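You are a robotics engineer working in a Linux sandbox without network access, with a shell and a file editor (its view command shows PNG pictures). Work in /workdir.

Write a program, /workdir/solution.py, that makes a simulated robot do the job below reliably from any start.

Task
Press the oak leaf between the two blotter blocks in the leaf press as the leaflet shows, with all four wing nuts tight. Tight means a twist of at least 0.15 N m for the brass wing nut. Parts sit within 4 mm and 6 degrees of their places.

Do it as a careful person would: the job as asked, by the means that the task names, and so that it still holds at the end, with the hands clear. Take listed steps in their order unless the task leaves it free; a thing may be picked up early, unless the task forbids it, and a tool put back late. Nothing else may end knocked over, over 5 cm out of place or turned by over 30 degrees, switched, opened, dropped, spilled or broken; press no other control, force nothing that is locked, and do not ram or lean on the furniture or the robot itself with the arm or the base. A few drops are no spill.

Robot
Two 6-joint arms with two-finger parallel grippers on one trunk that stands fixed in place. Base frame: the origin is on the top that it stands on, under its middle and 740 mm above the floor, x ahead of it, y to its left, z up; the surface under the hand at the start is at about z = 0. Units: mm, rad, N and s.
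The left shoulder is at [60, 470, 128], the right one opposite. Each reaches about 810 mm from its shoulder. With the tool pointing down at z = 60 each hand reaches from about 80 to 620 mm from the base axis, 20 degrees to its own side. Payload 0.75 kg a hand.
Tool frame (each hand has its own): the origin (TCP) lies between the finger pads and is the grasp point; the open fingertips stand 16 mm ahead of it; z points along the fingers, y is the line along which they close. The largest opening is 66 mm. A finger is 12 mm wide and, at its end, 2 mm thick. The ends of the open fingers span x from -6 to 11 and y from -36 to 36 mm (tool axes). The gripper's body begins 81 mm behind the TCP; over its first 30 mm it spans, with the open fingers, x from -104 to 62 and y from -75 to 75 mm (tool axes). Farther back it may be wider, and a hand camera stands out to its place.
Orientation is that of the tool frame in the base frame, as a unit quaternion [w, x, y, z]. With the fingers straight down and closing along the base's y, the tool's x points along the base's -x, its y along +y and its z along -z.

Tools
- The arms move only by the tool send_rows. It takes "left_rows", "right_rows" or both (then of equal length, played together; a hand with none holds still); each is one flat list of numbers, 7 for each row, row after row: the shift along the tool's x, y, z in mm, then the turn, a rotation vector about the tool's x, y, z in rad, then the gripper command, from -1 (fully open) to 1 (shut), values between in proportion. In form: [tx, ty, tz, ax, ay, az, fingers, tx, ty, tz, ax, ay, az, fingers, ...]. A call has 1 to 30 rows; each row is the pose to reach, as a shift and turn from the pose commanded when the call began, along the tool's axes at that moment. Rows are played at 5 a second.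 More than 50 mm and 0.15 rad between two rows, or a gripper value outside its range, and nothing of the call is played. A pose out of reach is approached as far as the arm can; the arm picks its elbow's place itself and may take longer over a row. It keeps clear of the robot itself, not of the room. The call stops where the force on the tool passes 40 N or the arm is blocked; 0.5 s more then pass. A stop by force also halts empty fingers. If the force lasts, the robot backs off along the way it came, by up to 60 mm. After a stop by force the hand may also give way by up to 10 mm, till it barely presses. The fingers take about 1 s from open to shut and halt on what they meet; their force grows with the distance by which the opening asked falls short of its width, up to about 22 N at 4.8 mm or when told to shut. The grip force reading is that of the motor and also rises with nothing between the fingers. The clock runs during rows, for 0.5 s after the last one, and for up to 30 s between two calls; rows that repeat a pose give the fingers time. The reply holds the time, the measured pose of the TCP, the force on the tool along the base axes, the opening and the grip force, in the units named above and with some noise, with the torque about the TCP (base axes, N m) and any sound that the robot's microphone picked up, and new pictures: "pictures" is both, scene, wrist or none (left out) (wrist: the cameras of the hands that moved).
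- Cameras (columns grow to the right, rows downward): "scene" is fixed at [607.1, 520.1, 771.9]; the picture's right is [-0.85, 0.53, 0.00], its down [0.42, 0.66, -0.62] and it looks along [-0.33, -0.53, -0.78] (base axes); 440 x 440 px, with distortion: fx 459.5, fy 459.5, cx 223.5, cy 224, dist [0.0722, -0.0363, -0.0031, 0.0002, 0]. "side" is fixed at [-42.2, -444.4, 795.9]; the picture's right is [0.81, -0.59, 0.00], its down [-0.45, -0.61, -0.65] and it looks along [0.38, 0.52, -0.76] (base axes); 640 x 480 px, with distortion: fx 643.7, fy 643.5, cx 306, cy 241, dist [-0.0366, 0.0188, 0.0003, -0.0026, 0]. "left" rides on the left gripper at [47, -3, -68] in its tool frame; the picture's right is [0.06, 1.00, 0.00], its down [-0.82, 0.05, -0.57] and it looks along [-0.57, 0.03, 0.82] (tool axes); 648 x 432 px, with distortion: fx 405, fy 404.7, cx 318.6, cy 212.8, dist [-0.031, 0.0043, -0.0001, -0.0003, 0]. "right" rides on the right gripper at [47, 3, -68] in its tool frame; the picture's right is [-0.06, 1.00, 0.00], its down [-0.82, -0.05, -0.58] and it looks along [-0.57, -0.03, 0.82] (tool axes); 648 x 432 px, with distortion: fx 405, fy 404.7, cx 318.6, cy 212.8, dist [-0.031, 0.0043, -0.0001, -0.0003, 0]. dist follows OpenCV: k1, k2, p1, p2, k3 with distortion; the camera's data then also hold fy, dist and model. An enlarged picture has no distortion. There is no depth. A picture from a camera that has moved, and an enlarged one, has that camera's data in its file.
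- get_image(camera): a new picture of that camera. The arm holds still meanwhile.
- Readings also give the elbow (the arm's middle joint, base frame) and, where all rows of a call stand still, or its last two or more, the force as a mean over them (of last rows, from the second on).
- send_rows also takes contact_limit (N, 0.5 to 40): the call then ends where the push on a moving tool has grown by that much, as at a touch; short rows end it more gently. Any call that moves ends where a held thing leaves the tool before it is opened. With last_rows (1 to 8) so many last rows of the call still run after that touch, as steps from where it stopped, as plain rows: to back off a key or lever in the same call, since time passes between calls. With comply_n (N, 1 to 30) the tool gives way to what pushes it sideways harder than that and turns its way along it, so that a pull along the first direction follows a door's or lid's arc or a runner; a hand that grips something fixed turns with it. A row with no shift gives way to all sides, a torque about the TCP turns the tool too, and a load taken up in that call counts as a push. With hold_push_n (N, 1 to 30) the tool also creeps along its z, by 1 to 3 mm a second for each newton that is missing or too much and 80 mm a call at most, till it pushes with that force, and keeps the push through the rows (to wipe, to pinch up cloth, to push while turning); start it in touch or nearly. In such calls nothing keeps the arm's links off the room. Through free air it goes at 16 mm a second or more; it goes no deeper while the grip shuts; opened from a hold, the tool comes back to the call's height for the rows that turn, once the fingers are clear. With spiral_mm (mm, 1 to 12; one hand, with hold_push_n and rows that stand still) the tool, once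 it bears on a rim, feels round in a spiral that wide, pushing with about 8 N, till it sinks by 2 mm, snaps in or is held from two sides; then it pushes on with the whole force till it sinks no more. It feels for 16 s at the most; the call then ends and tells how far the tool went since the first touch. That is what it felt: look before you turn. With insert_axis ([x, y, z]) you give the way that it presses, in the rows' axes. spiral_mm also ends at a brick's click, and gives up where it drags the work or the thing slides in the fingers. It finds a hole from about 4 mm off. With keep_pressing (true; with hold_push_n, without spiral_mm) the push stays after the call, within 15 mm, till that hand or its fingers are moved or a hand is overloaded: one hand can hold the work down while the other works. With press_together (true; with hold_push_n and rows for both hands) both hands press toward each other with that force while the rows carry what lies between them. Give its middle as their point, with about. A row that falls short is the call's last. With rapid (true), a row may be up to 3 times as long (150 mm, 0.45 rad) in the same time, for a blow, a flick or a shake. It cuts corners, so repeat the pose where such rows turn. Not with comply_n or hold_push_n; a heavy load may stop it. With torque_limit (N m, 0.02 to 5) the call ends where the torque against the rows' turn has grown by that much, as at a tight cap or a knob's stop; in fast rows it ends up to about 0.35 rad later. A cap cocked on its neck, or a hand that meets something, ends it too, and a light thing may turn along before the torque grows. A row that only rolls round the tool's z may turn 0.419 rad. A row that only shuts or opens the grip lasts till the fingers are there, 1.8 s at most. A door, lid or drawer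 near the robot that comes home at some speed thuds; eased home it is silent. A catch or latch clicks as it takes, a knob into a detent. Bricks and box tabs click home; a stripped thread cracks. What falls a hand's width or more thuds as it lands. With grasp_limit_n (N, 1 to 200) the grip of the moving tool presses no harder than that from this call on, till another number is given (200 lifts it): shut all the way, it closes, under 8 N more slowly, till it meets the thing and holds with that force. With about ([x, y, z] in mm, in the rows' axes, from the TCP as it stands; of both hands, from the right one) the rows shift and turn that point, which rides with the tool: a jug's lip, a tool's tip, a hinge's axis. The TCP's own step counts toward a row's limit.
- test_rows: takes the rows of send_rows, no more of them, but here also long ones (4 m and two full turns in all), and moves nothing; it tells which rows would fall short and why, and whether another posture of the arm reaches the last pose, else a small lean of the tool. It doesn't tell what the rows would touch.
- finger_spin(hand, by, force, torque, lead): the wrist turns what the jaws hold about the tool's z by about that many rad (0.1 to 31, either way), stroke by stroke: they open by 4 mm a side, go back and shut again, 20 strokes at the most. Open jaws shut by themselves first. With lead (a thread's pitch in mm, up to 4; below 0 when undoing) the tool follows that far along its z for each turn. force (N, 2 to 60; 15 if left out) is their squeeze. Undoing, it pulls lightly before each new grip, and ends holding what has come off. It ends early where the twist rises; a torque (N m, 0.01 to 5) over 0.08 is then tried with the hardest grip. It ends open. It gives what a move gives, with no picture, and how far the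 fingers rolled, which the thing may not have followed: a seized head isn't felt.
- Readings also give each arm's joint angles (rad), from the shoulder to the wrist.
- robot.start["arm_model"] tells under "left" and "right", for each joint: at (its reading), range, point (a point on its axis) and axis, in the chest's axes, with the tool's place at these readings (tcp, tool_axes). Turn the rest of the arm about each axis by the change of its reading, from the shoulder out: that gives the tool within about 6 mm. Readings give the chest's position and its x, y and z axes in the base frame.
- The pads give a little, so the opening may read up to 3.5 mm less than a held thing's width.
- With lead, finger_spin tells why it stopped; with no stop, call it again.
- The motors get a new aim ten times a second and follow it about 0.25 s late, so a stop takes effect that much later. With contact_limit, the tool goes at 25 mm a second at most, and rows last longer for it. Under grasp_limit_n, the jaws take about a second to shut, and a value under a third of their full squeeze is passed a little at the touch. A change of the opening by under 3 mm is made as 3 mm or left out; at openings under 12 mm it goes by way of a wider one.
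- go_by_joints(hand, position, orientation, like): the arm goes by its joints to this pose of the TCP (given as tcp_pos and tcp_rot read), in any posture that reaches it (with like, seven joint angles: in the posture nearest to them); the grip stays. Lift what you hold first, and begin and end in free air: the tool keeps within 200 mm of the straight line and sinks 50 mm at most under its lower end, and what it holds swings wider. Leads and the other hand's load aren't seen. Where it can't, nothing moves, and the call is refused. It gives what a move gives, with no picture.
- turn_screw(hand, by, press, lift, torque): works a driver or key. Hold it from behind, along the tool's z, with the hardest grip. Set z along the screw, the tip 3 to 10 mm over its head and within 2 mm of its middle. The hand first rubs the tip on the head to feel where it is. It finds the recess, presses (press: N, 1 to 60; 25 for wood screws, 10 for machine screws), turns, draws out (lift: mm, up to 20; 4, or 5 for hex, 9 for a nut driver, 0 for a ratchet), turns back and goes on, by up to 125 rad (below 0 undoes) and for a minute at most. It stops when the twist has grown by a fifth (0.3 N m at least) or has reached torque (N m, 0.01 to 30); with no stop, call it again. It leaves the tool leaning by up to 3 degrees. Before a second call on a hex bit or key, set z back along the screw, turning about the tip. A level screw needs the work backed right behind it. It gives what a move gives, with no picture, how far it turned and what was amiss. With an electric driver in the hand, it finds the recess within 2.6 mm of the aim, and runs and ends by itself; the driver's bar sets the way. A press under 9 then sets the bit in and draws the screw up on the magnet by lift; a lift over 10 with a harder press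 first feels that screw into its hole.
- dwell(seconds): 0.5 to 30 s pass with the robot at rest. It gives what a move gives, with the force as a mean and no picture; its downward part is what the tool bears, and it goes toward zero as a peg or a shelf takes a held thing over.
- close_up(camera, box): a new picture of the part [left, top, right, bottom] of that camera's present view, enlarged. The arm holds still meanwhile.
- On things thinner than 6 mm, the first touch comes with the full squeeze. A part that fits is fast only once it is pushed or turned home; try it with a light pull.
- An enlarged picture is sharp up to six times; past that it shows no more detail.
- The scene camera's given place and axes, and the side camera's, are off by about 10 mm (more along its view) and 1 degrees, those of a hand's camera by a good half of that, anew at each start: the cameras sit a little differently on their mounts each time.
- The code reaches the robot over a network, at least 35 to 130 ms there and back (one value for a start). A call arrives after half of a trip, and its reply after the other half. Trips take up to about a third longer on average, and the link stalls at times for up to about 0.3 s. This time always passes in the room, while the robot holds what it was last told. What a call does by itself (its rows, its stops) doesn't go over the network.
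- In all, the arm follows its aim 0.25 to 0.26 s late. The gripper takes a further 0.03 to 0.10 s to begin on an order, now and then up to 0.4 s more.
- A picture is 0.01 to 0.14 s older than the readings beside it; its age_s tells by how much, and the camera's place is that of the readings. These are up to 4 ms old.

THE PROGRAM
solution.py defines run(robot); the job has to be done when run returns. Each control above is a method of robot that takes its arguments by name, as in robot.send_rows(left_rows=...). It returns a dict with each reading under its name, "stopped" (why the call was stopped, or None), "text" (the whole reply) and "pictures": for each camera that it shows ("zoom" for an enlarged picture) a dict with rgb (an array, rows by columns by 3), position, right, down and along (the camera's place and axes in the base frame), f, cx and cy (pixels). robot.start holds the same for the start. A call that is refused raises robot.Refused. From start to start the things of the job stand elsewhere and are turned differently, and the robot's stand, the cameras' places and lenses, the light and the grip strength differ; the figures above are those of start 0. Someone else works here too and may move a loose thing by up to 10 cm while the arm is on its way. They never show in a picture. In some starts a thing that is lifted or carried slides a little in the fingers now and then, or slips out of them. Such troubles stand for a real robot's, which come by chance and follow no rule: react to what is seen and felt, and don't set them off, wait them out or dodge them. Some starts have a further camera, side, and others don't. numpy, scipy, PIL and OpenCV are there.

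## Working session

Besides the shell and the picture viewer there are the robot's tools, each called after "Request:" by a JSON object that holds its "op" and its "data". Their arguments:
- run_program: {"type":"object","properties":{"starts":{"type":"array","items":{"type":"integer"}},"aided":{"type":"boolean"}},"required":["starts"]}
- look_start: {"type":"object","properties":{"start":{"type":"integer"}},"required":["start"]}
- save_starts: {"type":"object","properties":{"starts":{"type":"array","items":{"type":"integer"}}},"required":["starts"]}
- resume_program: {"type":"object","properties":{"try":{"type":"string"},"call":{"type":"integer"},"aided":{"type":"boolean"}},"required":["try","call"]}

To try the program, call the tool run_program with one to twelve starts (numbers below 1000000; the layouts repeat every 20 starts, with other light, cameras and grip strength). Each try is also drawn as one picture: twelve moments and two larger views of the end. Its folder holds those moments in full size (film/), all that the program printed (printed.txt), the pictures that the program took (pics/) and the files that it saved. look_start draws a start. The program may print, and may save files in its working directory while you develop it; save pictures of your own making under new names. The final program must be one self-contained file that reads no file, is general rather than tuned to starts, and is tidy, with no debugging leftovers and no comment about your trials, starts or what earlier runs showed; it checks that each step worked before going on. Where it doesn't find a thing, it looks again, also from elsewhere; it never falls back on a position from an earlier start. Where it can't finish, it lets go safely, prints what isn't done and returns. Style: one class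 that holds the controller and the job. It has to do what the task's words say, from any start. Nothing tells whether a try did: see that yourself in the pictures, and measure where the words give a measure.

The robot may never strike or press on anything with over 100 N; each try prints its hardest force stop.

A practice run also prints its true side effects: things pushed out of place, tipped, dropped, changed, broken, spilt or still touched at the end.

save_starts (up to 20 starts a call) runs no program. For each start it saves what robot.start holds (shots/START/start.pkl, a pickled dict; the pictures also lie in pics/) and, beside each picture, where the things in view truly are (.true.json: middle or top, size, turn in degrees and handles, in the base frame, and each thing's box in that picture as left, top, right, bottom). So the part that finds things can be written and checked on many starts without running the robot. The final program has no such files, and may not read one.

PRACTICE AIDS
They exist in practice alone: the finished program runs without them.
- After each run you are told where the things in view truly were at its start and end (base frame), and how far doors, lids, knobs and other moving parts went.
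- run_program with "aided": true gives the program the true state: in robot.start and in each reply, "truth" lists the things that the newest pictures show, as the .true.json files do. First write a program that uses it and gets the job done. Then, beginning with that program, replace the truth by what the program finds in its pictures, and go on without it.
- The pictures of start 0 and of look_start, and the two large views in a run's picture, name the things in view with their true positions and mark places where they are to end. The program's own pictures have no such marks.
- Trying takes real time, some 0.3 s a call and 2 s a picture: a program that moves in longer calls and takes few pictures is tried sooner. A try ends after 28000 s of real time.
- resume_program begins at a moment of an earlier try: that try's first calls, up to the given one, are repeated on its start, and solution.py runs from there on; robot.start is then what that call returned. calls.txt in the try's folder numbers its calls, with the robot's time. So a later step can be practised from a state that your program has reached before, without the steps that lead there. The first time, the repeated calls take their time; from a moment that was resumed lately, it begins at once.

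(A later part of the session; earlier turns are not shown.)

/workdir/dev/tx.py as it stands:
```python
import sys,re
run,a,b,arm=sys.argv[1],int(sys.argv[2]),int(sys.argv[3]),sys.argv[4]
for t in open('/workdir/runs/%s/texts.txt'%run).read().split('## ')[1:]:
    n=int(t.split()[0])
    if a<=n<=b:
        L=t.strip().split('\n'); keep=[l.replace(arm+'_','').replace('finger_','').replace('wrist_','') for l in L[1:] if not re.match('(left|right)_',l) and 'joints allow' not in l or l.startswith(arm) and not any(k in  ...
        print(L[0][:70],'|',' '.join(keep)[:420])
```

View /workdir/runs/043_start9/film.png

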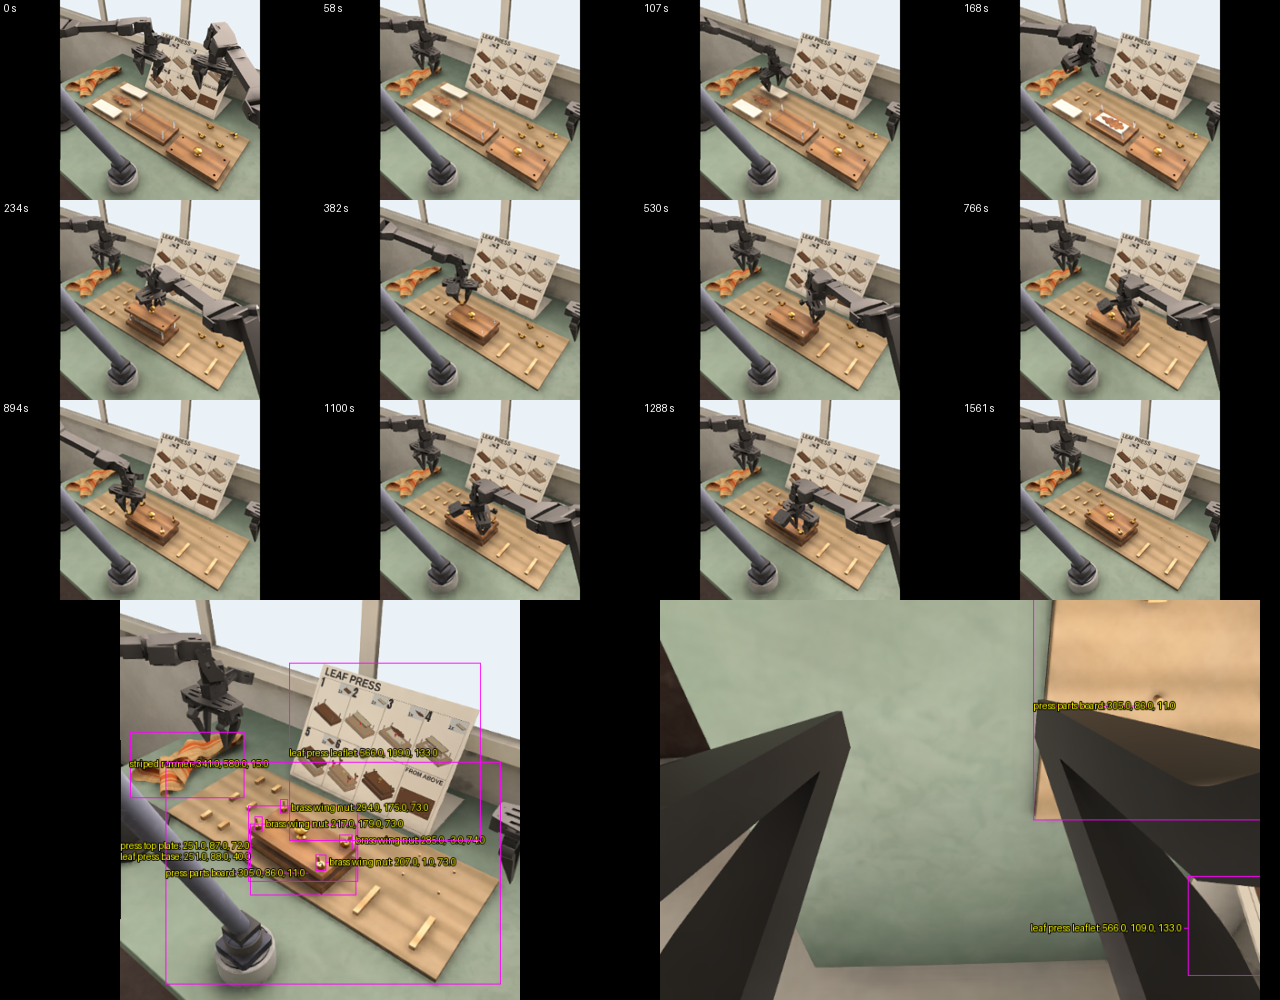

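```bash
cd /workdir && sed -n '4,258p' runs/043_start0/log.txt | cut -c1-130 | grep -v "nut? \|centre\|held wing"
```

```text
== draw_near [] call 33 t 85 real 79 cpu 18
pull [-22. -20.   0.] 2 right 608.9451231729171
 short [-4.66  0.42 -0.  ]
 short [-0.7   1.54 -0.  ]
 find press 0.97 267 [305.45 -14.2   29.85  13.19   0.  ]
== lay ['lower blotter'] call 52 t 128 real 109 cpu 19
lower blotter [262.35 279.05  29.73  89.34   4.03]
 refit 1.0 57 [ 1.51 -0.01  0.71 -0.06  0.3   0.  ]
 at [ 0.44  0.1  -0.74]
 held lower blotter 0.97 [-0.2   0.06 -0.07 -0.09  0.24 -0.02] 55.4
 aside 1.0 21 [ 1.43 -1.07 -0.33]
 held lower blotter 0.98 [ 0.26 -0.    0.06 -0.04  0.07 -0.01] 55.4
 press 0.9 71 [-0.75 -0.01 -1.03 -0.04]
 put [ 0.09 -0.2   0.28  0.27 -0.1  -0.03]
 press 0.94 117 [ 0.31 -0.03  0.   -0.03]
 check 1.0 [0.41 0.18 1.01 0.04]
== lay ['leaf'] call 79 t 169 real 145 cpu 22
leaf [352.67 278.72  23.24 -90.66   0.89]
 refit 0.82 80 [-0.99 -0.12  0.69  0.02 -0.13 -0.02]
 at [-0.58  0.53 -1.94]
 held leaf 0.82 [-0.32  0.1   0.92  0.43  0.99  0.58] 51.4
 aside 0.9 14 [0.51 0.26 2.1 ]
 held leaf 0.79 [ 0.01 -0.    0.3   0.02  0.5   0.04] 51.4
 press 0.55 52 [ 1.37 -0.06 -0.27  0.  ]
 put [-0.02  0.01  2.2  -0.21 -0.21 -0.28]
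 press 0.69 84 [-0.05  0.08  0.21 -0.12]
 check 0.98 [ 0.46  0.07 -0.29 -0.39]
== lay ['upper blotter'] call 113 t 212 real 187 cpu 24
upper blotter [441.88 277.3   33.01  89.4    0.59]
 refit 1.0 57 [ 0.78 -0.27 -1.77 -0.04  0.29 -0.01]
 at [-0.05  0.67 -0.63]
 held upper blotter 0.91 [-0.14 -0.62  0.2  -0.18  0.13  0.05] 55.4
 aside 0.75 6 [ 0.14  0.03 -0.09]
 held upper blotter 0.9 [ 0.2  -0.04  0.06  0.1   0.04 -0.03] 55.4
 press 0.92 72 [-1.55 -0.23 -0.13  0.14]
 put [ 0.13 -0.47 -1.49  0.22  0.05  0.05]
 press 0.96 124 [ 0.41  0.11  0.46 -0.03]
 check 1.0 [ 0.92 -0.26  0.82  0.02]
== close ['top plate'] call 155 t 264 real 240 cpu 28
 find press 0.96 161 [305.34 -14.04  30.46  13.18   0.  ]
top plate [ 275.79 -195.58   35.03   89.85    0.98]
 refit 0.82 122 [-1.18  0.04 -1.27 -0.25 -0.21 -0.17]
 at [-0.15 -0.58  0.09]
 held top plate 0.85 [-0.6  -0.16 -3.13  0.76 -0.06  0.04] 31.4
 over [-0.68 -0.16 27.61  0.25  0.24 -0.09]
 in [-0.12  0.69 18.29  0.35  0.11 -0.07]
 seat [ 0.59 -0.18  1.54 -0.12  0.05 -0.06]
 plate 0.77 [ 1.37 -0.61  0.21 -0.08  0.2  -0.04]
== add_nut [] call 195 t 322 real 284 cpu 31
nut [ 381.29 -155.88   18.43   89.31    0.  ] ['right']
 at [-0.05 -0.34 -0.83]
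Trying again: the right arm was stopped: stopped in row 1 (right hand): the held thing left the tool; the commanded pose is now th
 find press 0.75 160 [307.26 -14.27  30.46  13.11   0.  ]
== add_nut [] call 218 t 355 real 311 cpu 36
nut [ 452.03 -156.52   18.4    89.64    0.  ] ['right']
 at [ 0.12 -0.21  1.55]
 press 0.73 82 [-0.11  0.09  0.    0.05]
 press 0.7 114 [ 0.75  0.1   0.   -0.04]
 stud 3 0.78 [-1.01  0.36 -2.45]
 hover [ 0.42  0.14 -3.9   0.24  0.26  0.09]
 sunk [ 0.27 -0.02  0.87  0.03  0.1   0.08]
Trying again: the wing nut has slipped
 find press 0.78 149 [307.09 -14.62  30.46  13.13   0.  ]
== run_down [3] call 252 t 415 real 368 cpu 41
  see 0.94 [ -1.26   0.36  -0.8    0.35  -0.71 -17.67] clear 6.16
  see 0.91 [-0.18 -0.32  0.65  0.86 -0.11 -0.06] clear 6.81
  turn 2.37 35.1 None -0.01
  see 0.94 [-0.1   0.87  0.34 -0.83  0.2   0.2 ] clear 6.77
  turn 3.14 35.0 None 0.03
  see 0.94 [ 0.28  0.11  0.05  0.9  -0.21 -0.15] clear 6.32
  turn 3.15 35.0 None 0.05
  see 0.96 [ 0.29  0.41 -0.19 -0.93 -0.06  0.44] clear 5.63
  turn 3.15 35.0 None 0.02
  see 0.91 [-0.2  -0.24  0.03  0.88 -0.38 -0.42] clear 5.16
  turn 3.14 35.0 None -0.03
  see 0.92 [-0.28  0.17  0.03 -0.9  -0.06  0.19] clear 4.69
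  turn 3.14 35.0 None 0.01
  see 0.9 [-0.96 -0.66  0.2   1.06 -0.4  -0.31] clear 4.39
  turn 3.14 35.0 None 0.04
  see 0.93 [ 0.07  0.03 -0.2  -0.78  0.21  2.05] clear 3.69
  turn 3.18 35.0 None 0.06
  see 0.91 [ 0.38  0.17  0.02  1.07 -0.58 -0.  ] clear 3.19
  turn 3.14 35.0 None 0.07
  see 0.93 [ 0.06  0.22  0.13 -0.83  0.25  0.19] clear 2.82
  turn 3.14 35.0 None 0.01
  see 0.92 [ 0.51 -0.15 -0.27  0.87 -0.29 -0.14] clear 2.05
  turn 3.14 35.0 None 0.05
  see 0.94 [ 0.62  0.21  0.11 -0.86  0.37  0.14] clear 1.66
  turn 3.14 35.0 None 0.06
  see 0.94 [ 0.3  -0.11  0.15  0.78 -0.46  0.13] clear 1.32
  turn 3.15 35.0 None 0.02
  see 0.93 [ 0.01  0.2  -0.24 -0.99  0.08  0.06] clear 0.58
  turn 1.73 35.0 None 0.01
== add_nut [] call 362 t 575 real 562 cpu 46
nut [ 381.16 -155.75   19.1    90.89    0.  ] ['right']
 at [-0.    0.48  0.54]
 press 0.59 37 [ 1.28  3.48  0.   -0.05]
 press 0.57 21 [ 0.88 -0.46  0.    0.22]
 stud 1 0.82 [-0.96  0.89  0.2 ]
 hover [ 0.49  0.37 -3.39  0.53  0.67  0.18]
 sunk [-0.31  0.21  2.04  0.31 -0.02 -0.18]
 rolled [-0.91  0.45 -3.32] 35.1 2.587436251479894
== run_down [1] call 400 t 637 real 628 cpu 51
  see 0.96 [-1.42  0.11 -0.64  0.63  0.48  0.22] clear 3.66
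  see 0.93 [-0.04 -0.17  0.19  0.75  0.04 -0.2 ] clear 3.85
  turn 2.34 35.0 None 0.01
  see 0.98 [-0.41  0.16  0.37 -1.   -0.36 -0.16] clear 3.85
  turn 3.14 35.0 None 0.02
  see 0.99 [ 0.8   0.1   0.03  0.86  0.06 -0.21] clear 3.38
  turn 3.14 35.0 None 0.08
  see 0.95 [ 0.65  0.05  0.03 -0.94  0.1  -1.19] clear 2.91
  turn 3.14 35.0 None 0.01
  see 0.96 [ 0.8   0.25 -0.15  0.83  0.22 -2.77] clear 2.27
  turn 3.13 31.6 stopped in row 11 (right hand): the held thing left the tool; the commanded pose is now the measured one 0.01
  see 0.97 [-0.77 -0.41  0.27 -0.81 -0.07 37.  ] clear 2.04
  turn 2.19 31.4 stopped in row 8 (right hand): the held thing left the tool; the commanded pose is now the measured one 0.03
  see 0.91 [ 0.5   0.16  0.05 -0.27 -0.64 34.46] clear 1.73
Trying again: the fingers missed a wing nut
 find press 0.79 137 [305.88 -14.27  30.46  11.51   0.  ]
== run_down [1] call 462 t 741 real 789 cpu 55
  see 0.95 [ -1.55   2.23  -0.03  -0.87   0.11 -22.05] clear 1.70
  see 0.92 [ 0.17  0.06 -0.   -0.82 -0.02 -0.03] clear 1.70
  turn 1.01 31.4 stopped in row 4 (right hand): the held thing left the tool; the commanded pose is now the measured one 0.05
  see 0.93 [ 0.56 -0.87 -0.07  0.53  0.07 38.78] clear 1.47
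  turn 0.31 34.0 stopped in row 3 (right hand): the torque grew by the amount asked; the commanded pose is now the measured one 0.
== add_nut [] call 495 t 788 real 828 cpu 56
nut [ 451.78 -237.36   17.78   90.09    0.  ] ['right']
 at [0.12 0.45 1.37]
 press 0.79 30 [-0.6   3.25  0.    0.61]
 press 0.72 34 [-0.4  -0.23  0.    0.15]
 stud 2 0.98 [ 1.06 -0.62  0.49]
 hover [ 0.29 -0.41 -1.94  0.7   0.37  0.08]
 sunk [-0.27  0.04  2.88  0.25 -0.13  0.44]
 rolled [-1.56  0.07 -3.76] 35.1 2.5963186858094134
== run_down [2] call 533 t 850 real 893 cpu 61
  see 0.99 [-0.31 -1.69 -0.8   0.81  0.14  0.16] clear 3.21
  see 0.98 [-0.27 -0.61  0.74  1.16  0.45  0.04] clear 3.95
  turn 2.34 35.0 None 0.08
  see 0.97 [-0.28  2.3  -0.29 -1.02  0.03 -0.8 ] clear 3.28
  turn 3.13 35.0 None 0.06
  see 0.97 [0.05 0.45 0.19 0.86 0.21 0.44] clear 2.98
  turn 3.13 35.0 None 0.02
  see 0.97 [-0.03  0.19 -0.17 -1.01 -0.08 -0.45] clear 2.31
  turn 3.15 35.0 None 0.03
  see 0.97 [-0.04  0.69  0.06  0.84  0.14 -0.42] clear 1.86
  turn 3.14 35.0 None 0.08
  see 0.96 [ 0.17 -0.27  0.11 -1.01 -0.1   0.15] clear 1.47
  turn 3.13 35.0 None 0.05
  see 0.92 [-0.08 -0.69 -0.01  1.05  0.23 -0.  ] clear 0.96
  turn 3.14 35.0 None 0.06
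== add_nut [] call 593 t 940 real 997 cpu 64
nut [ 380.99 -236.54   20.28   89.44    0.  ] []
 at [-0.38  0.06  0.29]
 stand [ 255.66   11.24   74.46 -122.72    0.  ] [253.58  12.5   88.49 177.12 178.89] (array([ 1.2 ,  0.62,  1.11, -0.02,  1.41, -
 put [ 0.06 -0.33 -0.58  0.08 -0.04 -0.06]
== add_nut [] call 616 t 978 real 1032 cpu 67
nut [ 255.66   11.24   74.46 -122.72    0.  ] ['left']
 at [-0.21  0.08 -0.55]
 press 0.94 26 [-0.96  0.    0.   -0.77]
 press 0.62 27 [ 0.15 -0.14  0.    0.12]
 stud 0 1.0 [ 0.79 -1.5   1.24]
 hover [ 0.04 -0.3  -1.6  -0.38  0.55  0.21]
 sunk [ 0.44 -0.07  2.65 -0.78  0.45  0.21]
 rolled [ 0.77  0.99 -3.59] 35.3 2.566833004840969
== run_down [0] call 649 t 1030 real 1080 cpu 71
  see 0.83 [ 0.01 -0.63 -0.47 -0.71 -0.65  0.14] clear 2.79
  see 0.9 [ 0.16 -0.06  0.18 -0.64  0.4  -0.6 ] clear 2.98
  turn 2.39 35.0 None 0.05
  see 0.91 [ 0.31 -0.07  0.17  0.91 -0.    0.01] clear 2.77
  turn 3.14 35.0 None 0.03
  see 0.86 [ 0.95 -0.13 -0.55 -0.48 -0.01  0.23] clear 1.72
  turn 3.15 35.0 None 0.0
  see 0.89 [-0.23 -0.02 -0.02  0.63 -0.61  0.02] clear 1.21
  turn 3.14 35.0 None 0.03
  see 0.91 [ 0.36  0.04  0.55 -0.75  0.67  0.15] clear 1.26
  turn 3.15 35.0 None 0.04
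  see 0.91 [-1.3   0.14 -0.65  0.57 -0.36  0.57] clear 0.11
  turn 0.10 35.0 None 0.05
== tighten [] call 731 t 1132 real 1184 cpu 74
  see 0.9 [-0.39  0.17 -0.46  0.63 -0.14  0.03] clear -0.37
  see 0.92 [-0.12 -0.34  1.13  1.02 -0.3  -0.08] clear 0.77
  tighten 0 3.74 [0.07, 0.05, 0.01, 0.05, 0.05, 0.08, 0.01, 0.05] 35.0
  see 0.88 [ 0.45  0.12 -0.31 -1.01  0.33  0.24] clear -0.14
  tighten 0 3.14 [0.03, 0.04, 0.03, 0.01, 0.05, 0.02, 0.05, 0.01] 35.0
  see 0.89 [-0.61 -0.71  0.58  0.71 -0.21  0.46] clear -0.06
  tighten 0 3.14 [0.03, 0.03, 0.04, 0.07, -0.01, -0.01, 0.01, 0.04] 35.0
== tighten [] call 829 t 1218 real 1355 cpu 76
  see 0.95 [-0.02  2.54 -0.51 -0.88 -0.11  0.04] clear -0.05
  see 0.95 [ 0.03  0.29  0.3  -1.02 -0.31  0.2 ] clear 0.25
  tighten 2 3.89 [0.04, 0.05, 0.05, 0.08, 0.05, 0.01, 0.05, 0.01] 35.0
  see 0.94 [-0.37 -0.32 -0.03  0.92  0.31  0.2 ] clear -0.40
  tighten 2 2.99 [0.0, 0.03, 0.03, 0.03, 0.03, 0.03, 0.04, 0.04] 35.0
  see 0.96 [ 0.03  1.04  0.12 -1.   -0.11 -1.  ] clear -0.76
  tighten 2 3.29 [0.02, 0.07, 0.0, -0.01, -0.01, 0.04, 0.02, 0.02] 35.0
== tighten [] call 922 t 1308 real 1546 cpu 78
  see 0.9 [  2.59  -0.71  -0.07   0.43  -0.41 -23.09] clear 1.35
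  see 0.95 [-0.71 -0.67  0.43  0.88  0.03  0.25] clear 1.78
Trying again: the fingers lost a wing nut
```

```bash
cd /workdir && python3 dev/tx.py 043_start0 428 462 right | cut -c1-210; python3 dev/tx.py 043_start0 938 948 right | cut -c1-210; for s in 9 19; do awk '/^== run_down/{if(n)print k,n; k=$3; n=0} /  turn /{n+=$2} /tighten [0-9]/{print} END{print k,n}' runs/043_start$s/log.txt; done
```

```text
428 send_rows {} [2]  | time: 682.5 tcp_pos: [212.2, 11.3, 92.1] force: [2.0, 5.4, 0.9] torque: [-0.3, 0.0, -0.02] gap: 35.0 force: 21.4
429 send_rows {'torque_limit': 0.15} [11]  | time: 685.6 tcp_pos: [212.3, 11.3, 92.2] force: [2.0, 8.1, 1.3] torque: [-0.13, 0.02, 0.01] gap: 35.0 force: 21.3
430 send_rows {} [2]  | time: 686.8 tcp_pos: [212.3, 11.3, 92.2] force: [1.1, 3.1, -0.5] torque: [-0.11, -0.04, 0.02] gap: 48.0 force: 0.0
431 send_rows {} [8]  | time: 689.1 tcp_pos: [212.5, 11.6, 92.3] force: [0.9, -0.2, -0.9] torque: [0.09, 0.05, -0.03] gap: 48.0 force: 0.1
432 get_image {'camera': 'right'} []  | taken
433 send_rows {} [2]  | time: 691.1 tcp_pos: [212.5, 11.6, 92.3] force: [1.3, 5.2, 1.1] torque: [-0.31, 0.02, -0.06] gap: 35.0 force: 21.8
434 send_rows {'torque_limit': 0.15} [11]  | time: 696.1 tcp_pos: [214.8, 10.4, 92.8] force: [2.2, 6.8, 1.7] torque: [-0.35, 0.04, -0.04] gap: 31.6 force: 0.0 stopped in row 11 (right hand): the held thing left
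435 go_by_joints {'hand': 'right', 'position': [215.64787596206156, 13 | time: 696.9 tcp_pos: [214.6, 9.9, 92.3] force: [-2.1, -4.9, -2.1] torque: [0.33, -0.17, 0.01] gap: 31.6 force: 0.0
436 send_rows {} [2]  | time: 698.3 tcp_pos: [214.7, 10.0, 93.0] force: [-2.5, -7.9, -3.9] torque: [0.27, -0.21, 0.05] gap: 47.6 force: 0.0
437 send_rows {} [8]  | time: 700.5 tcp_pos: [215.0, 10.8, 93.2] force: [2.8, 10.2, 1.6] torque: [-0.34, 0.04, 0.01] gap: 47.6 force: 0.0
438 get_image {'camera': 'right'} []  | taken
439 send_rows {} [23]  | time: 706.1 tcp_pos: [213.1, 11.7, 90.0] force: [-3.1, -11.1, -1.1] torque: [0.06, -0.02, -0.04] gap: 47.6 force: 0.0
440 send_rows {} [1]  | time: 706.9 tcp_pos: [212.8, 11.9, 90.0] force: [2.2, 9.6, 1.0] torque: [-0.28, 0.02, 0.01] gap: 47.6 force: 0.1
441 send_rows {} [2]  | time: 707.9 tcp_pos: [212.8, 11.8, 89.9] force: [3.0, 8.8, 1.9] torque: [-0.23, 0.01, 0.0] gap: 47.6 force: 0.2
442 send_rows {} [2]  | time: 709.6 tcp_pos: [212.7, 12.0, 89.9] force: [2.5, 9.9, 1.1] torque: [-0.32, 0.1, 0.02] gap: 35.0 force: 21.8
443 send_rows {'torque_limit': 0.15} [13]  | time: 712.6 tcp_pos: [211.6, 12.1, 90.2] force: [1.4, 5.7, 2.9] torque: [-0.34, 0.09, 0.03] gap: 31.4 force: 0.0 stopped in row 8 (right hand): the held thing left t
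444 go_by_joints {'hand': 'right', 'position': [212.44693772802594, 14 | time: 713.4 tcp_pos: [211.6, 12.1, 90.2] force: [-1.7, -4.0, -2.2] torque: [0.28, -0.12, 0.03] gap: 31.4 force: 0.1
445 send_rows {} [2]  | time: 714.6 tcp_pos: [211.6, 12.1, 90.3] force: [0.3, 2.1, -0.2] torque: [-0.11, -0.03, -0.02] gap: 47.3 force: 0.0
446 send_rows {} [1]  | time: 715.4 tcp_pos: [211.6, 12.1, 90.4] force: [0.8, 1.1, -0.6] torque: [-0.1, -0.04, 0.02] gap: 47.3 force: 0.0
447 get_image {'camera': 'right'} []  | taken
448 send_rows {} [22]  | time: 720.8 tcp_pos: [212.0, 13.3, 90.8] force: [-1.6, -5.0, -1.7] torque: [0.14, -0.14, -0.02] gap: 47.3 force: 0.1
449 send_rows {} [1]  | time: 721.6 tcp_pos: [213.2, 13.0, 90.7] force: [-1.4, -0.7, -1.4] torque: [0.24, 0.04, 0.02] gap: 47.3 force: 0.0
450 send_rows {} [2]  | time: 722.6 tcp_pos: [213.2, 13.0, 90.8] force: [0.4, -0.5, -0.2] torque: [0.19, 0.0, 0.01] gap: 47.3 force: 0.1
451 send_rows {} [1]  | time: 723.4 tcp_pos: [212.5, 12.0, 91.0] force: [-2.2, -6.7, -2.8] torque: [0.27, -0.19, 0.05] gap: 47.3 force: 0.1
452 send_rows {} [2]  | time: 724.3 tcp_pos: [212.5, 12.1, 91.2] force: [-1.0, -5.9, -2.7] torque: [0.29, -0.16, 0.05] gap: 47.3 force: 0.1
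453 send_rows {} [2]  | time: 725.7 tcp_pos: [213.3, 12.4, 91.1] force: [4.2, 10.8, 0.1] torque: [-0.31, -0.08, 0.04] gap: 33.5 force: 11.7
454 go_by_joints {'hand': 'right', 'position': [214.14560399635923, 15 | time: 726.5 tcp_pos: [213.3, 12.5, 91.1] force: [-1.3, -2.4, 0.1] torque: [0.02, -0.01, 0.02] gap: 33.5 force: 12.0
455 send_rows {'grasp_limit_n': 200} [2]  | time: 727.6 tcp_pos: [213.3, 12.5, 91.2] force: [0.8, 1.3, 0.1] torque: [-0.09, -0.04, -0.02] gap: 37.4 force: 0.0
456 send_rows {'grasp_limit_n': 200} [2]  | time: 728.8 tcp_pos: [213.3, 12.6, 91.2] force: [-0.2, 0.7, -0.9] torque: [-0.04, -0.06, -0.03] gap: 44.4 force: 0.1
457 send_rows {} [3]  | time: 730.0 tcp_pos: [213.7, 13.2, 103.1] force: [1.9, 0.7, -7.2] torque: [0.38, -0.03, -0.02] gap: 44.4 force: 0.0
458 send_rows {} [3]  | time: 731.2 tcp_pos: [213.9, 13.5, 131.2] force: [1.0, 2.2, -6.7] torque: [0.31, -0.02, -0.01] gap: 44.4 force: 0.1
459 send_rows {} [20]  | time: 735.8 tcp_pos: [274.5, -335.1, 201.8] force: [5.5, 3.5, 1.2] torque: [0.11, -0.3, 0.03] gap: 44.4 force: 0.1
460 send_rows {} [17]  | time: 739.9 tcp_pos: [320.2, -6.5, 255.7] force: [-8.7, -10.7, -6.4] torque: [0.17, -0.26, -0.16] gap: 44.4 force: 0.0
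461 send_rows {} [2]  | time: 741.3 tcp_pos: [319.9, -5.7, 256.5] force: [-5.8, -6.5, -2.8] torque: [0.02, -0.18, -0.04] gap: 65.9 force: 0.1
462 get_image {'camera': 'right'} []  | taken
938 send_rows {} [2]  | time: 1328.5 tcp_pos: [214.0, 12.5, 90.0] force: [2.6, 9.0, 2.1] torque: [-0.36, 0.03, 0.03] gap: 48.0 force: 0.1
939 send_rows {} [1]  | time: 1329.3 tcp_pos: [213.9, 12.5, 90.0] force: [0.3, -0.5, -0.2] torque: [-0.05, -0.02, 0.03] gap: 48.0 force: 0.0
940 send_rows {} [2]  | time: 1330.3 tcp_pos: [213.9, 12.5, 90.0] force: [-0.1, 0.0, -0.6] torque: [-0.02, -0.02, 0.03] gap: 48.0 force: 0.0
941 send_rows {} [2]  | time: 1331.5 tcp_pos: [213.7, 12.8, 90.1] force: [0.9, -0.8, 1.3] torque: [0.05, -0.07, 0.07] gap: 35.0 force: 22.1
942 send_rows {} [1]  | time: 1332.3 tcp_pos: [214.0, 12.7, 90.1] force: [0.6, -1.6, 0.6] torque: [-0.27, 0.06, 0.2] gap: 34.9 force: 21.9
943 send_rows {} [1]  | time: 1333.8 tcp_pos: [218.5, 11.5, 90.0] force: [1.5, 5.5, 2.0] torque: [-0.37, 0.09, 0.02] gap: 0.0 force: 15.4 stopped in row 1 (right hand): the held thing left the tool; the command
944 go_by_joints {'hand': 'right', 'position': [219.37867247246663, 14 | time: 1334.6 tcp_pos: [218.5, 11.5, 90.0] force: [-1.3, -3.9, -2.2] torque: [0.22, -0.15, 0.02] gap: 0.0 force: 15.4
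945 go_by_joints {'hand': 'right', 'position': [219.37867247246663, 14 | time: 1335.3 tcp_pos: [218.5, 11.5, 90.1] force: [-0.2, -2.7, -1.7] torque: [0.2, -0.12, 0.02] gap: 0.0 force: 14.8
946 send_rows {'grasp_limit_n': 200} [2]  | time: 1336.8 tcp_pos: [218.5, 11.5, 90.2] force: [0.4, 1.6, 0.0] torque: [-0.09, -0.04, 0.03] gap: 6.0 force: 0.0
947 send_rows {'grasp_limit_n': 200} [2]  | time: 1337.9 tcp_pos: [218.5, 11.5, 90.2] force: [0.8, 0.7, -1.1] torque: [-0.04, -0.07, -0.03] gap: 12.0 force: 0.0
948 send_rows {} [3]  | time: 1339.1 tcp_pos: [218.7, 11.6, 101.3] force: [1.5, 1.5, -6.2] torque: [0.37, -0.03, -0.02] gap: 12.0 force: 0.1
[3] 24.35
[2] 21.21
[1] 27.61
  tighten 0 5.24 [0.14, 0.1, 0.04, -0.02, 0.11, 0.09, 0.1, 0.11] 34.7
  tighten 0 3.02 [0.11, 0.03, 0.14, 0.19, 0.21, 0.24, 0.34, 0.23] 34.7
  tighten 2 3.80 [0.32, 0.3, 0.27, 0.31, 0.34, 0.29, 0.32, 0.32] 34.7
  tighten 2 0.17 [0, 0.37, 0.34] 34.7
  tighten 1 3.74 [0.03, 0.04, 0.05, 0.04, 0.08, 0.03, 0.07, 0.06] 34.7
  tighten 1 1.92 [0.21, 0.26, 0.28, 0.25, 0.29, 0.29, 0.33, 0.33] 34.7
  tighten 3 3.75 [0.01, -0.02, 0.04, 0.0, -0.01, -0.05, 0.02, 0.02] 34.7
  tighten 3 1.70 [0.2, 0.2, 0.23, 0.26, 0.3, 0.31, 0.3, 0.37] 34.7
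  tighten 0 0.17 [0, 0.48, 0.34] 34.7
  tighten 2 1.70 [0.27, 0.26, 0.25, 0.29, 0.31, 0.3, 0.31, 0.37] 34.7
  tighten 1 0.17 [0, 0.33, 0.35] 34.7
  tighten 3 0.98 [0.22, 0.21, 0.37, 0.2, 0.26, 0.34, 0.26, 0.41] 34.7
  tighten 0 0.17 [0, 0.51, 0.43] 34.7
  tighten 2 0.92 [0.24, 0.31, 0.29, 0.29, 0.26, 0.27, 0.32, 0.35] 34.7
  tighten 1 0.16 [0, 0.43, 0.43] 34.7
  tighten 3 0.74 [0, 0.17, 0.21, 0.25, 0.23, 0.24, 0.3, 0.43] 34.7
  tighten 0 0.17 [0, 0.57, 0.42] 34.7
  tighten 2 0.71 [0.22, 0.24, 0.29, 0.31, 0.31, 0.32, 0.31, 0.36] 34.7
  tighten 1 0.17 [0, 0.43, 0.4] 34.7
  tighten 3 0.38 [0, 0.21, 0.28, 0.27, 0.42] 34.7
  tighten 0 0.17 [0, 0.46, 0.32] 34.7
[0] 29.26
[3] 18.01
[0] 20.4
[2] 33.64
  tighten 0 4.63 [0.12, 0.07, 0.07, 0.05, 0.1, 0.05, 0.07, 0.11] 34.8
  tighten 0 3.12 [0.18, 0.14, 0.08, 0.14, 0.07, 0.14, 0.08, 0.16] 34.8
  tighten 0 2.60 [0.2, 0.23, 0.24, 0.3, 0.34, 0.29, 0.36, 0.36] 34.8
  tighten 2 0.18 [0, 0.34, 0.33] 34.8
  tighten 1 0.17 [0, 0.49, 0.48] 34.8
  tighten 3 3.75 [0.04, 0.02, 0.01, -0.03, -0.02, 0.04, 0.01, 0.02] 34.8
  tighten 3 3.15 [0.04, -0.01, 0.02, -0.01, 0.07, -0.01, 0.02, 0.03] 34.8
  tighten 3 3.15 [0.0, 0.02, 0.01, -0.02, -0.02, -0.01, 0.02, 0.04] 34.8
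  tighten 0 0.17 [0, 0.35, 0.38] 34.8
  tighten 2 0.16 [0, 0.44, 0.44] 34.8
  tighten 1 0.16 [0, 0.5, 0.45] 34.8
  tighten 3 3.11 [0.24, 0.18, 0.29, 0.25, 0.33, 0.27, 0.29, 0.32] 34.8
  tighten 3 0.22 [0, 0.35, 0.27, 0.4] 34.8
  tighten 0 0.83 [0, 0.13, 0.19, 0.21, 0.22, 0.33, 0.32, 0.34] 34.8
  tighten 2 0.16 [0, 0.36, 0.45] 34.8
  tighten 1 0.17 [0, 0.52, 0.45] 34.8
  tighten 3 0.68 [0, 0.21, 0.22, 0.24, 0.32, 0.32, 0.35] 34.8
  tighten 0 0.44 [0, 0.23, 0.32, 0.25, 0.32, 0.36] 34.8
  tighten 2 0.16 [0, 0.39, 0.43] 34.8
  tighten 1 0.17 [0, 0.54, 0.47] 34.5
[1] 34.52
```

```bash
cd /workdir && sed -n '52,81p' runs/043_start0/log.txt | cut -c1-130; python3 dev/tx.py 043_start0 200 210 right | cut -c1-200;  python3 dev/tx.py 043_start0 240 246 right | cut -c1-200; for r in runs/0*; do if [ -f $r/texts.txt ]; then echo ${r##*_} $(grep -h "finger_force" $r/texts.txt | awk '{print $2}' | sort -n | tail -1); fi; done | sort | awk '{if($2>m[$1])m[$1]=$2} END{for(k in m)printf "%s:%s ",k,m[k]}'; awk '/  turn /{n+=$2} /saved/{print n;n=0}' runs/039_start4/printed.txt
```

```text
== add_nut [] call 195 t 322 real 284 cpu 31
  nut? 0.94 0.93 [ 381.29 -155.88   18.43   89.31    2.95]
  nut? 0.92 0.96 [ 452.06 -156.65   18.6    89.05    1.75]
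  nut? 0.95 0.99 [ 380.6  -236.57   20.36   89.5     0.93]
  nut? 0.95 0.97 [ 451.19 -237.38   18.79   89.53    1.16]
nut [ 381.29 -155.88   18.43   89.31    0.  ] ['right']
  nut? 0.98 0.99 [ 381.06 -156.43   19.18   89.41    0.63]
 at [-0.05 -0.34 -0.83]
 held wing nut 0.98 [-0.72  0.39 -3.42 -1.02  0.85 -0.05] 36.0
Trying again: the right arm was stopped: stopped in row 1 (right hand): the held thing left the tool; the commanded pose is now th
 find press 0.75 160 [307.26 -14.27  30.46  13.11   0.  ]
== add_nut [] call 218 t 355 real 311 cpu 36
  nut? 0.95 0.97 [ 380.51 -155.5    17.97   90.43    9.15]
  nut? 0.92 0.97 [ 452.03 -156.52   18.4    89.64    1.07]
  nut? 0.94 0.98 [ 451.18 -237.39   18.72   89.34    1.15]
  nut? 0.94 0.99 [ 380.47 -236.61   19.83   89.64    0.45]
nut [ 452.03 -156.52   18.4    89.64    0.  ] ['right']
  nut? 0.98 0.96 [ 451.04 -157.42   19.3    89.44    0.59]
 at [ 0.12 -0.21  1.55]
 held wing nut 0.96 [-0.16  0.55  1.11 -1.2  -0.43 -0.  ] 35.1
 held wing nut 0.97 [-0.    0.09  0.15 -0.15  0.    0.1 ] 35.1
 press 0.73 82 [-0.11  0.09  0.    0.05]
 held wing nut 0.97 [ 0.03 -0.04 -0.12 -0.27  0.24 -0.29] 35.1
 press 0.7 114 [ 0.75  0.1   0.   -0.04]
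 stud 3 0.78 [-1.01  0.36 -2.45]
 hover [ 0.42  0.14 -3.9   0.24  0.26  0.09]
 sunk [ 0.27 -0.02  0.87  0.03  0.1   0.08]
 held wing nut 0.5 [ 0.21 -3.1   2.5  -1.82  2.8   3.49] 32.8
Trying again: the wing nut has slipped
 find press 0.78 149 [307.09 -14.62  30.46  13.13   0.  ]
200 get_image {'camera': 'right'} []  | taken
201 send_rows {} [2]  | time: 332.9 tcp_pos: [386.3, -149.8, 66.1] force: [8.4, 9.8, -1.8] torque: [-0.24, 0.25, 0.02] gap: 44.9 force: 0.0
202 send_rows {} [2]  | time: 333.9 tcp_pos: [386.2, -151.1, 48.9] force: [1.2, 1.1, 4.4] torque: [-0.29, 0.2, 0.05] gap: 44.9 force: 0.1
203 send_rows {} [3]  | time: 335.1 tcp_pos: [386.4, -150.8, 34.8] force: [0.3, 0.9, 4.1] torque: [-0.27, 0.21, 0.07] gap: 44.9 force: 0.1
204 send_rows {} [1]  | time: 335.9 tcp_pos: [386.1, -151.3, 34.8] force: [-0.3, -0.2, -1.2] torque: [-0.1, 0.2, 0.0] gap: 44.9 force: 0.0
205 send_rows {} [2]  | time: 336.8 tcp_pos: [386.2, -151.3, 34.9] force: [-0.7, -0.2, -0.3] torque: [-0.09, 0.17, -0.06] gap: 44.9 force: 0.0
206 send_rows {'grasp_limit_n': 15} [2]  | time: 338.7 tcp_pos: [386.6, -151.5, 35.1] force: [-0.5, -0.1, 0.1] torque: [0.09, 0.01, -0.05] gap: 35.1 force: 12.8
207 send_rows {} [3]  | time: 339.9 tcp_pos: [387.2, -151.2, 57.3] force: [1.5, 0.8, -7.9] torque: [0.15, -0.3, 0.06] gap: 36.0 force: 0.3
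208 get_image {'camera': 'right'} []  | taken
209 send_rows {} [30]  | time: 341.6 tcp_pos: [388.0, -151.2, 61.3] force: [-1.3, -1.6, -0.5] torque: [0.13, -0.09, -0.04] gap: 0.0 force: 17.2 stopped in row 1 (right hand): the held thing left the t
210 go_by_joints {'hand': 'right', 'position': [390.66701843770437, -1 | time: 342.4 tcp_pos: [387.3, -150.5, 61.4] force: [-1.1, -0.1, 0.4] torque: [-0.09, 0.0, -0.03] gap: 0.0 force: 17.5
240 send_rows {} [2]  | time: 392.6 tcp_pos: [404.2, -26.2, 95.7] force: [5.4, 7.9, 1.7] torque: [-0.32, 0.12, 0.02] gap: 35.1 force: 12.5
241 send_rows {} [9]  | time: 395.0 tcp_pos: [404.0, -26.1, 90.9] force: [-8.4, -10.7, 2.2] torque: [0.22, -0.09, 0.02] gap: 35.3 force: 12.2
242 send_rows {'torque_limit': 0.2} [18]  | time: 399.1 tcp_pos: [404.0, -26.6, 82.8] force: [10.3, 11.9, 4.7] torque: [-0.26, 0.23, 0.06] gap: 32.8 force: 11.4
243 get_image {'camera': 'right'} []  | taken
244 go_by_joints {'hand': 'right', 'position': [405.560253516175, -24. | time: 400.3 tcp_pos: [403.9, -26.7, 82.9] force: [-9.0, -11.5, -5.8] torque: [0.21, -0.25, -0.01] gap: 32.5 force: 11.9
245 send_rows {'grasp_limit_n': 200} [2]  | time: 401.3 tcp_pos: [403.7, -26.9, 83.0] force: [-7.1, -10.2, -4.5] torque: [0.21, -0.27, 0.01] gap: 36.5 force: 0.2
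246 send_rows {'grasp_limit_n': 200} [2]  | time: 402.7 tcp_pos: [403.5, -27.1, 83.2] force: [-7.3, -10.4, -4.1] torque: [0.21, -0.27, 0.05] gap: 43.5 force: 0.0
start0:22.7 start18:33.6 start3:0.2 start19:33.9 start4:33.7 start6:9.7 start7:33.3 start10:10.9 start11:30.3 start9:33.8 start14:12.1 30.33
33.74
```

```bash
cd /workdir && ls && wc -l p*.py dev/*.py
```

```text
dev
p1_geom.py
p2_vision.py
p3_models.py
p4_space.py
p5_control.py
p6_job.py
p7_nuts.py
pics
runs
shots
solution.py
start0
   157 p1_geom.py
   265 p2_vision.py
   150 p3_models.py
    23 p4_space.py
   303 p5_control.py
   222 p6_job.py
   352 p7_nuts.py
    14 dev/an1.py
    20 dev/an2.py
    30 dev/an3.py
    27 dev/an4.py
    53 dev/an5.py
    20 dev/an6.py
    32 dev/an7.py
    30 dev/an8.py
     9 dev/an9.py
    33 dev/base0.py
     4 dev/build.py
    25 dev/kin.py
    23 dev/lib.py
    13 dev/mont.py
   224 dev/p5_old.py
    61 dev/p6_old.py
    13 dev/t1.py
    12 dev/t2.py
    16 dev/t3.py
    48 dev/t4.py
     4 dev/t5.py
     8 dev/t6.py
    14 dev/t7.py
    19 dev/tail_a.py
    21 dev/tail_ctl.py
    62 dev/tail_dev.py
     4 dev/tail_run.py
     7 dev/tx.py
   101 dev/vis0.py
  2419 total
```

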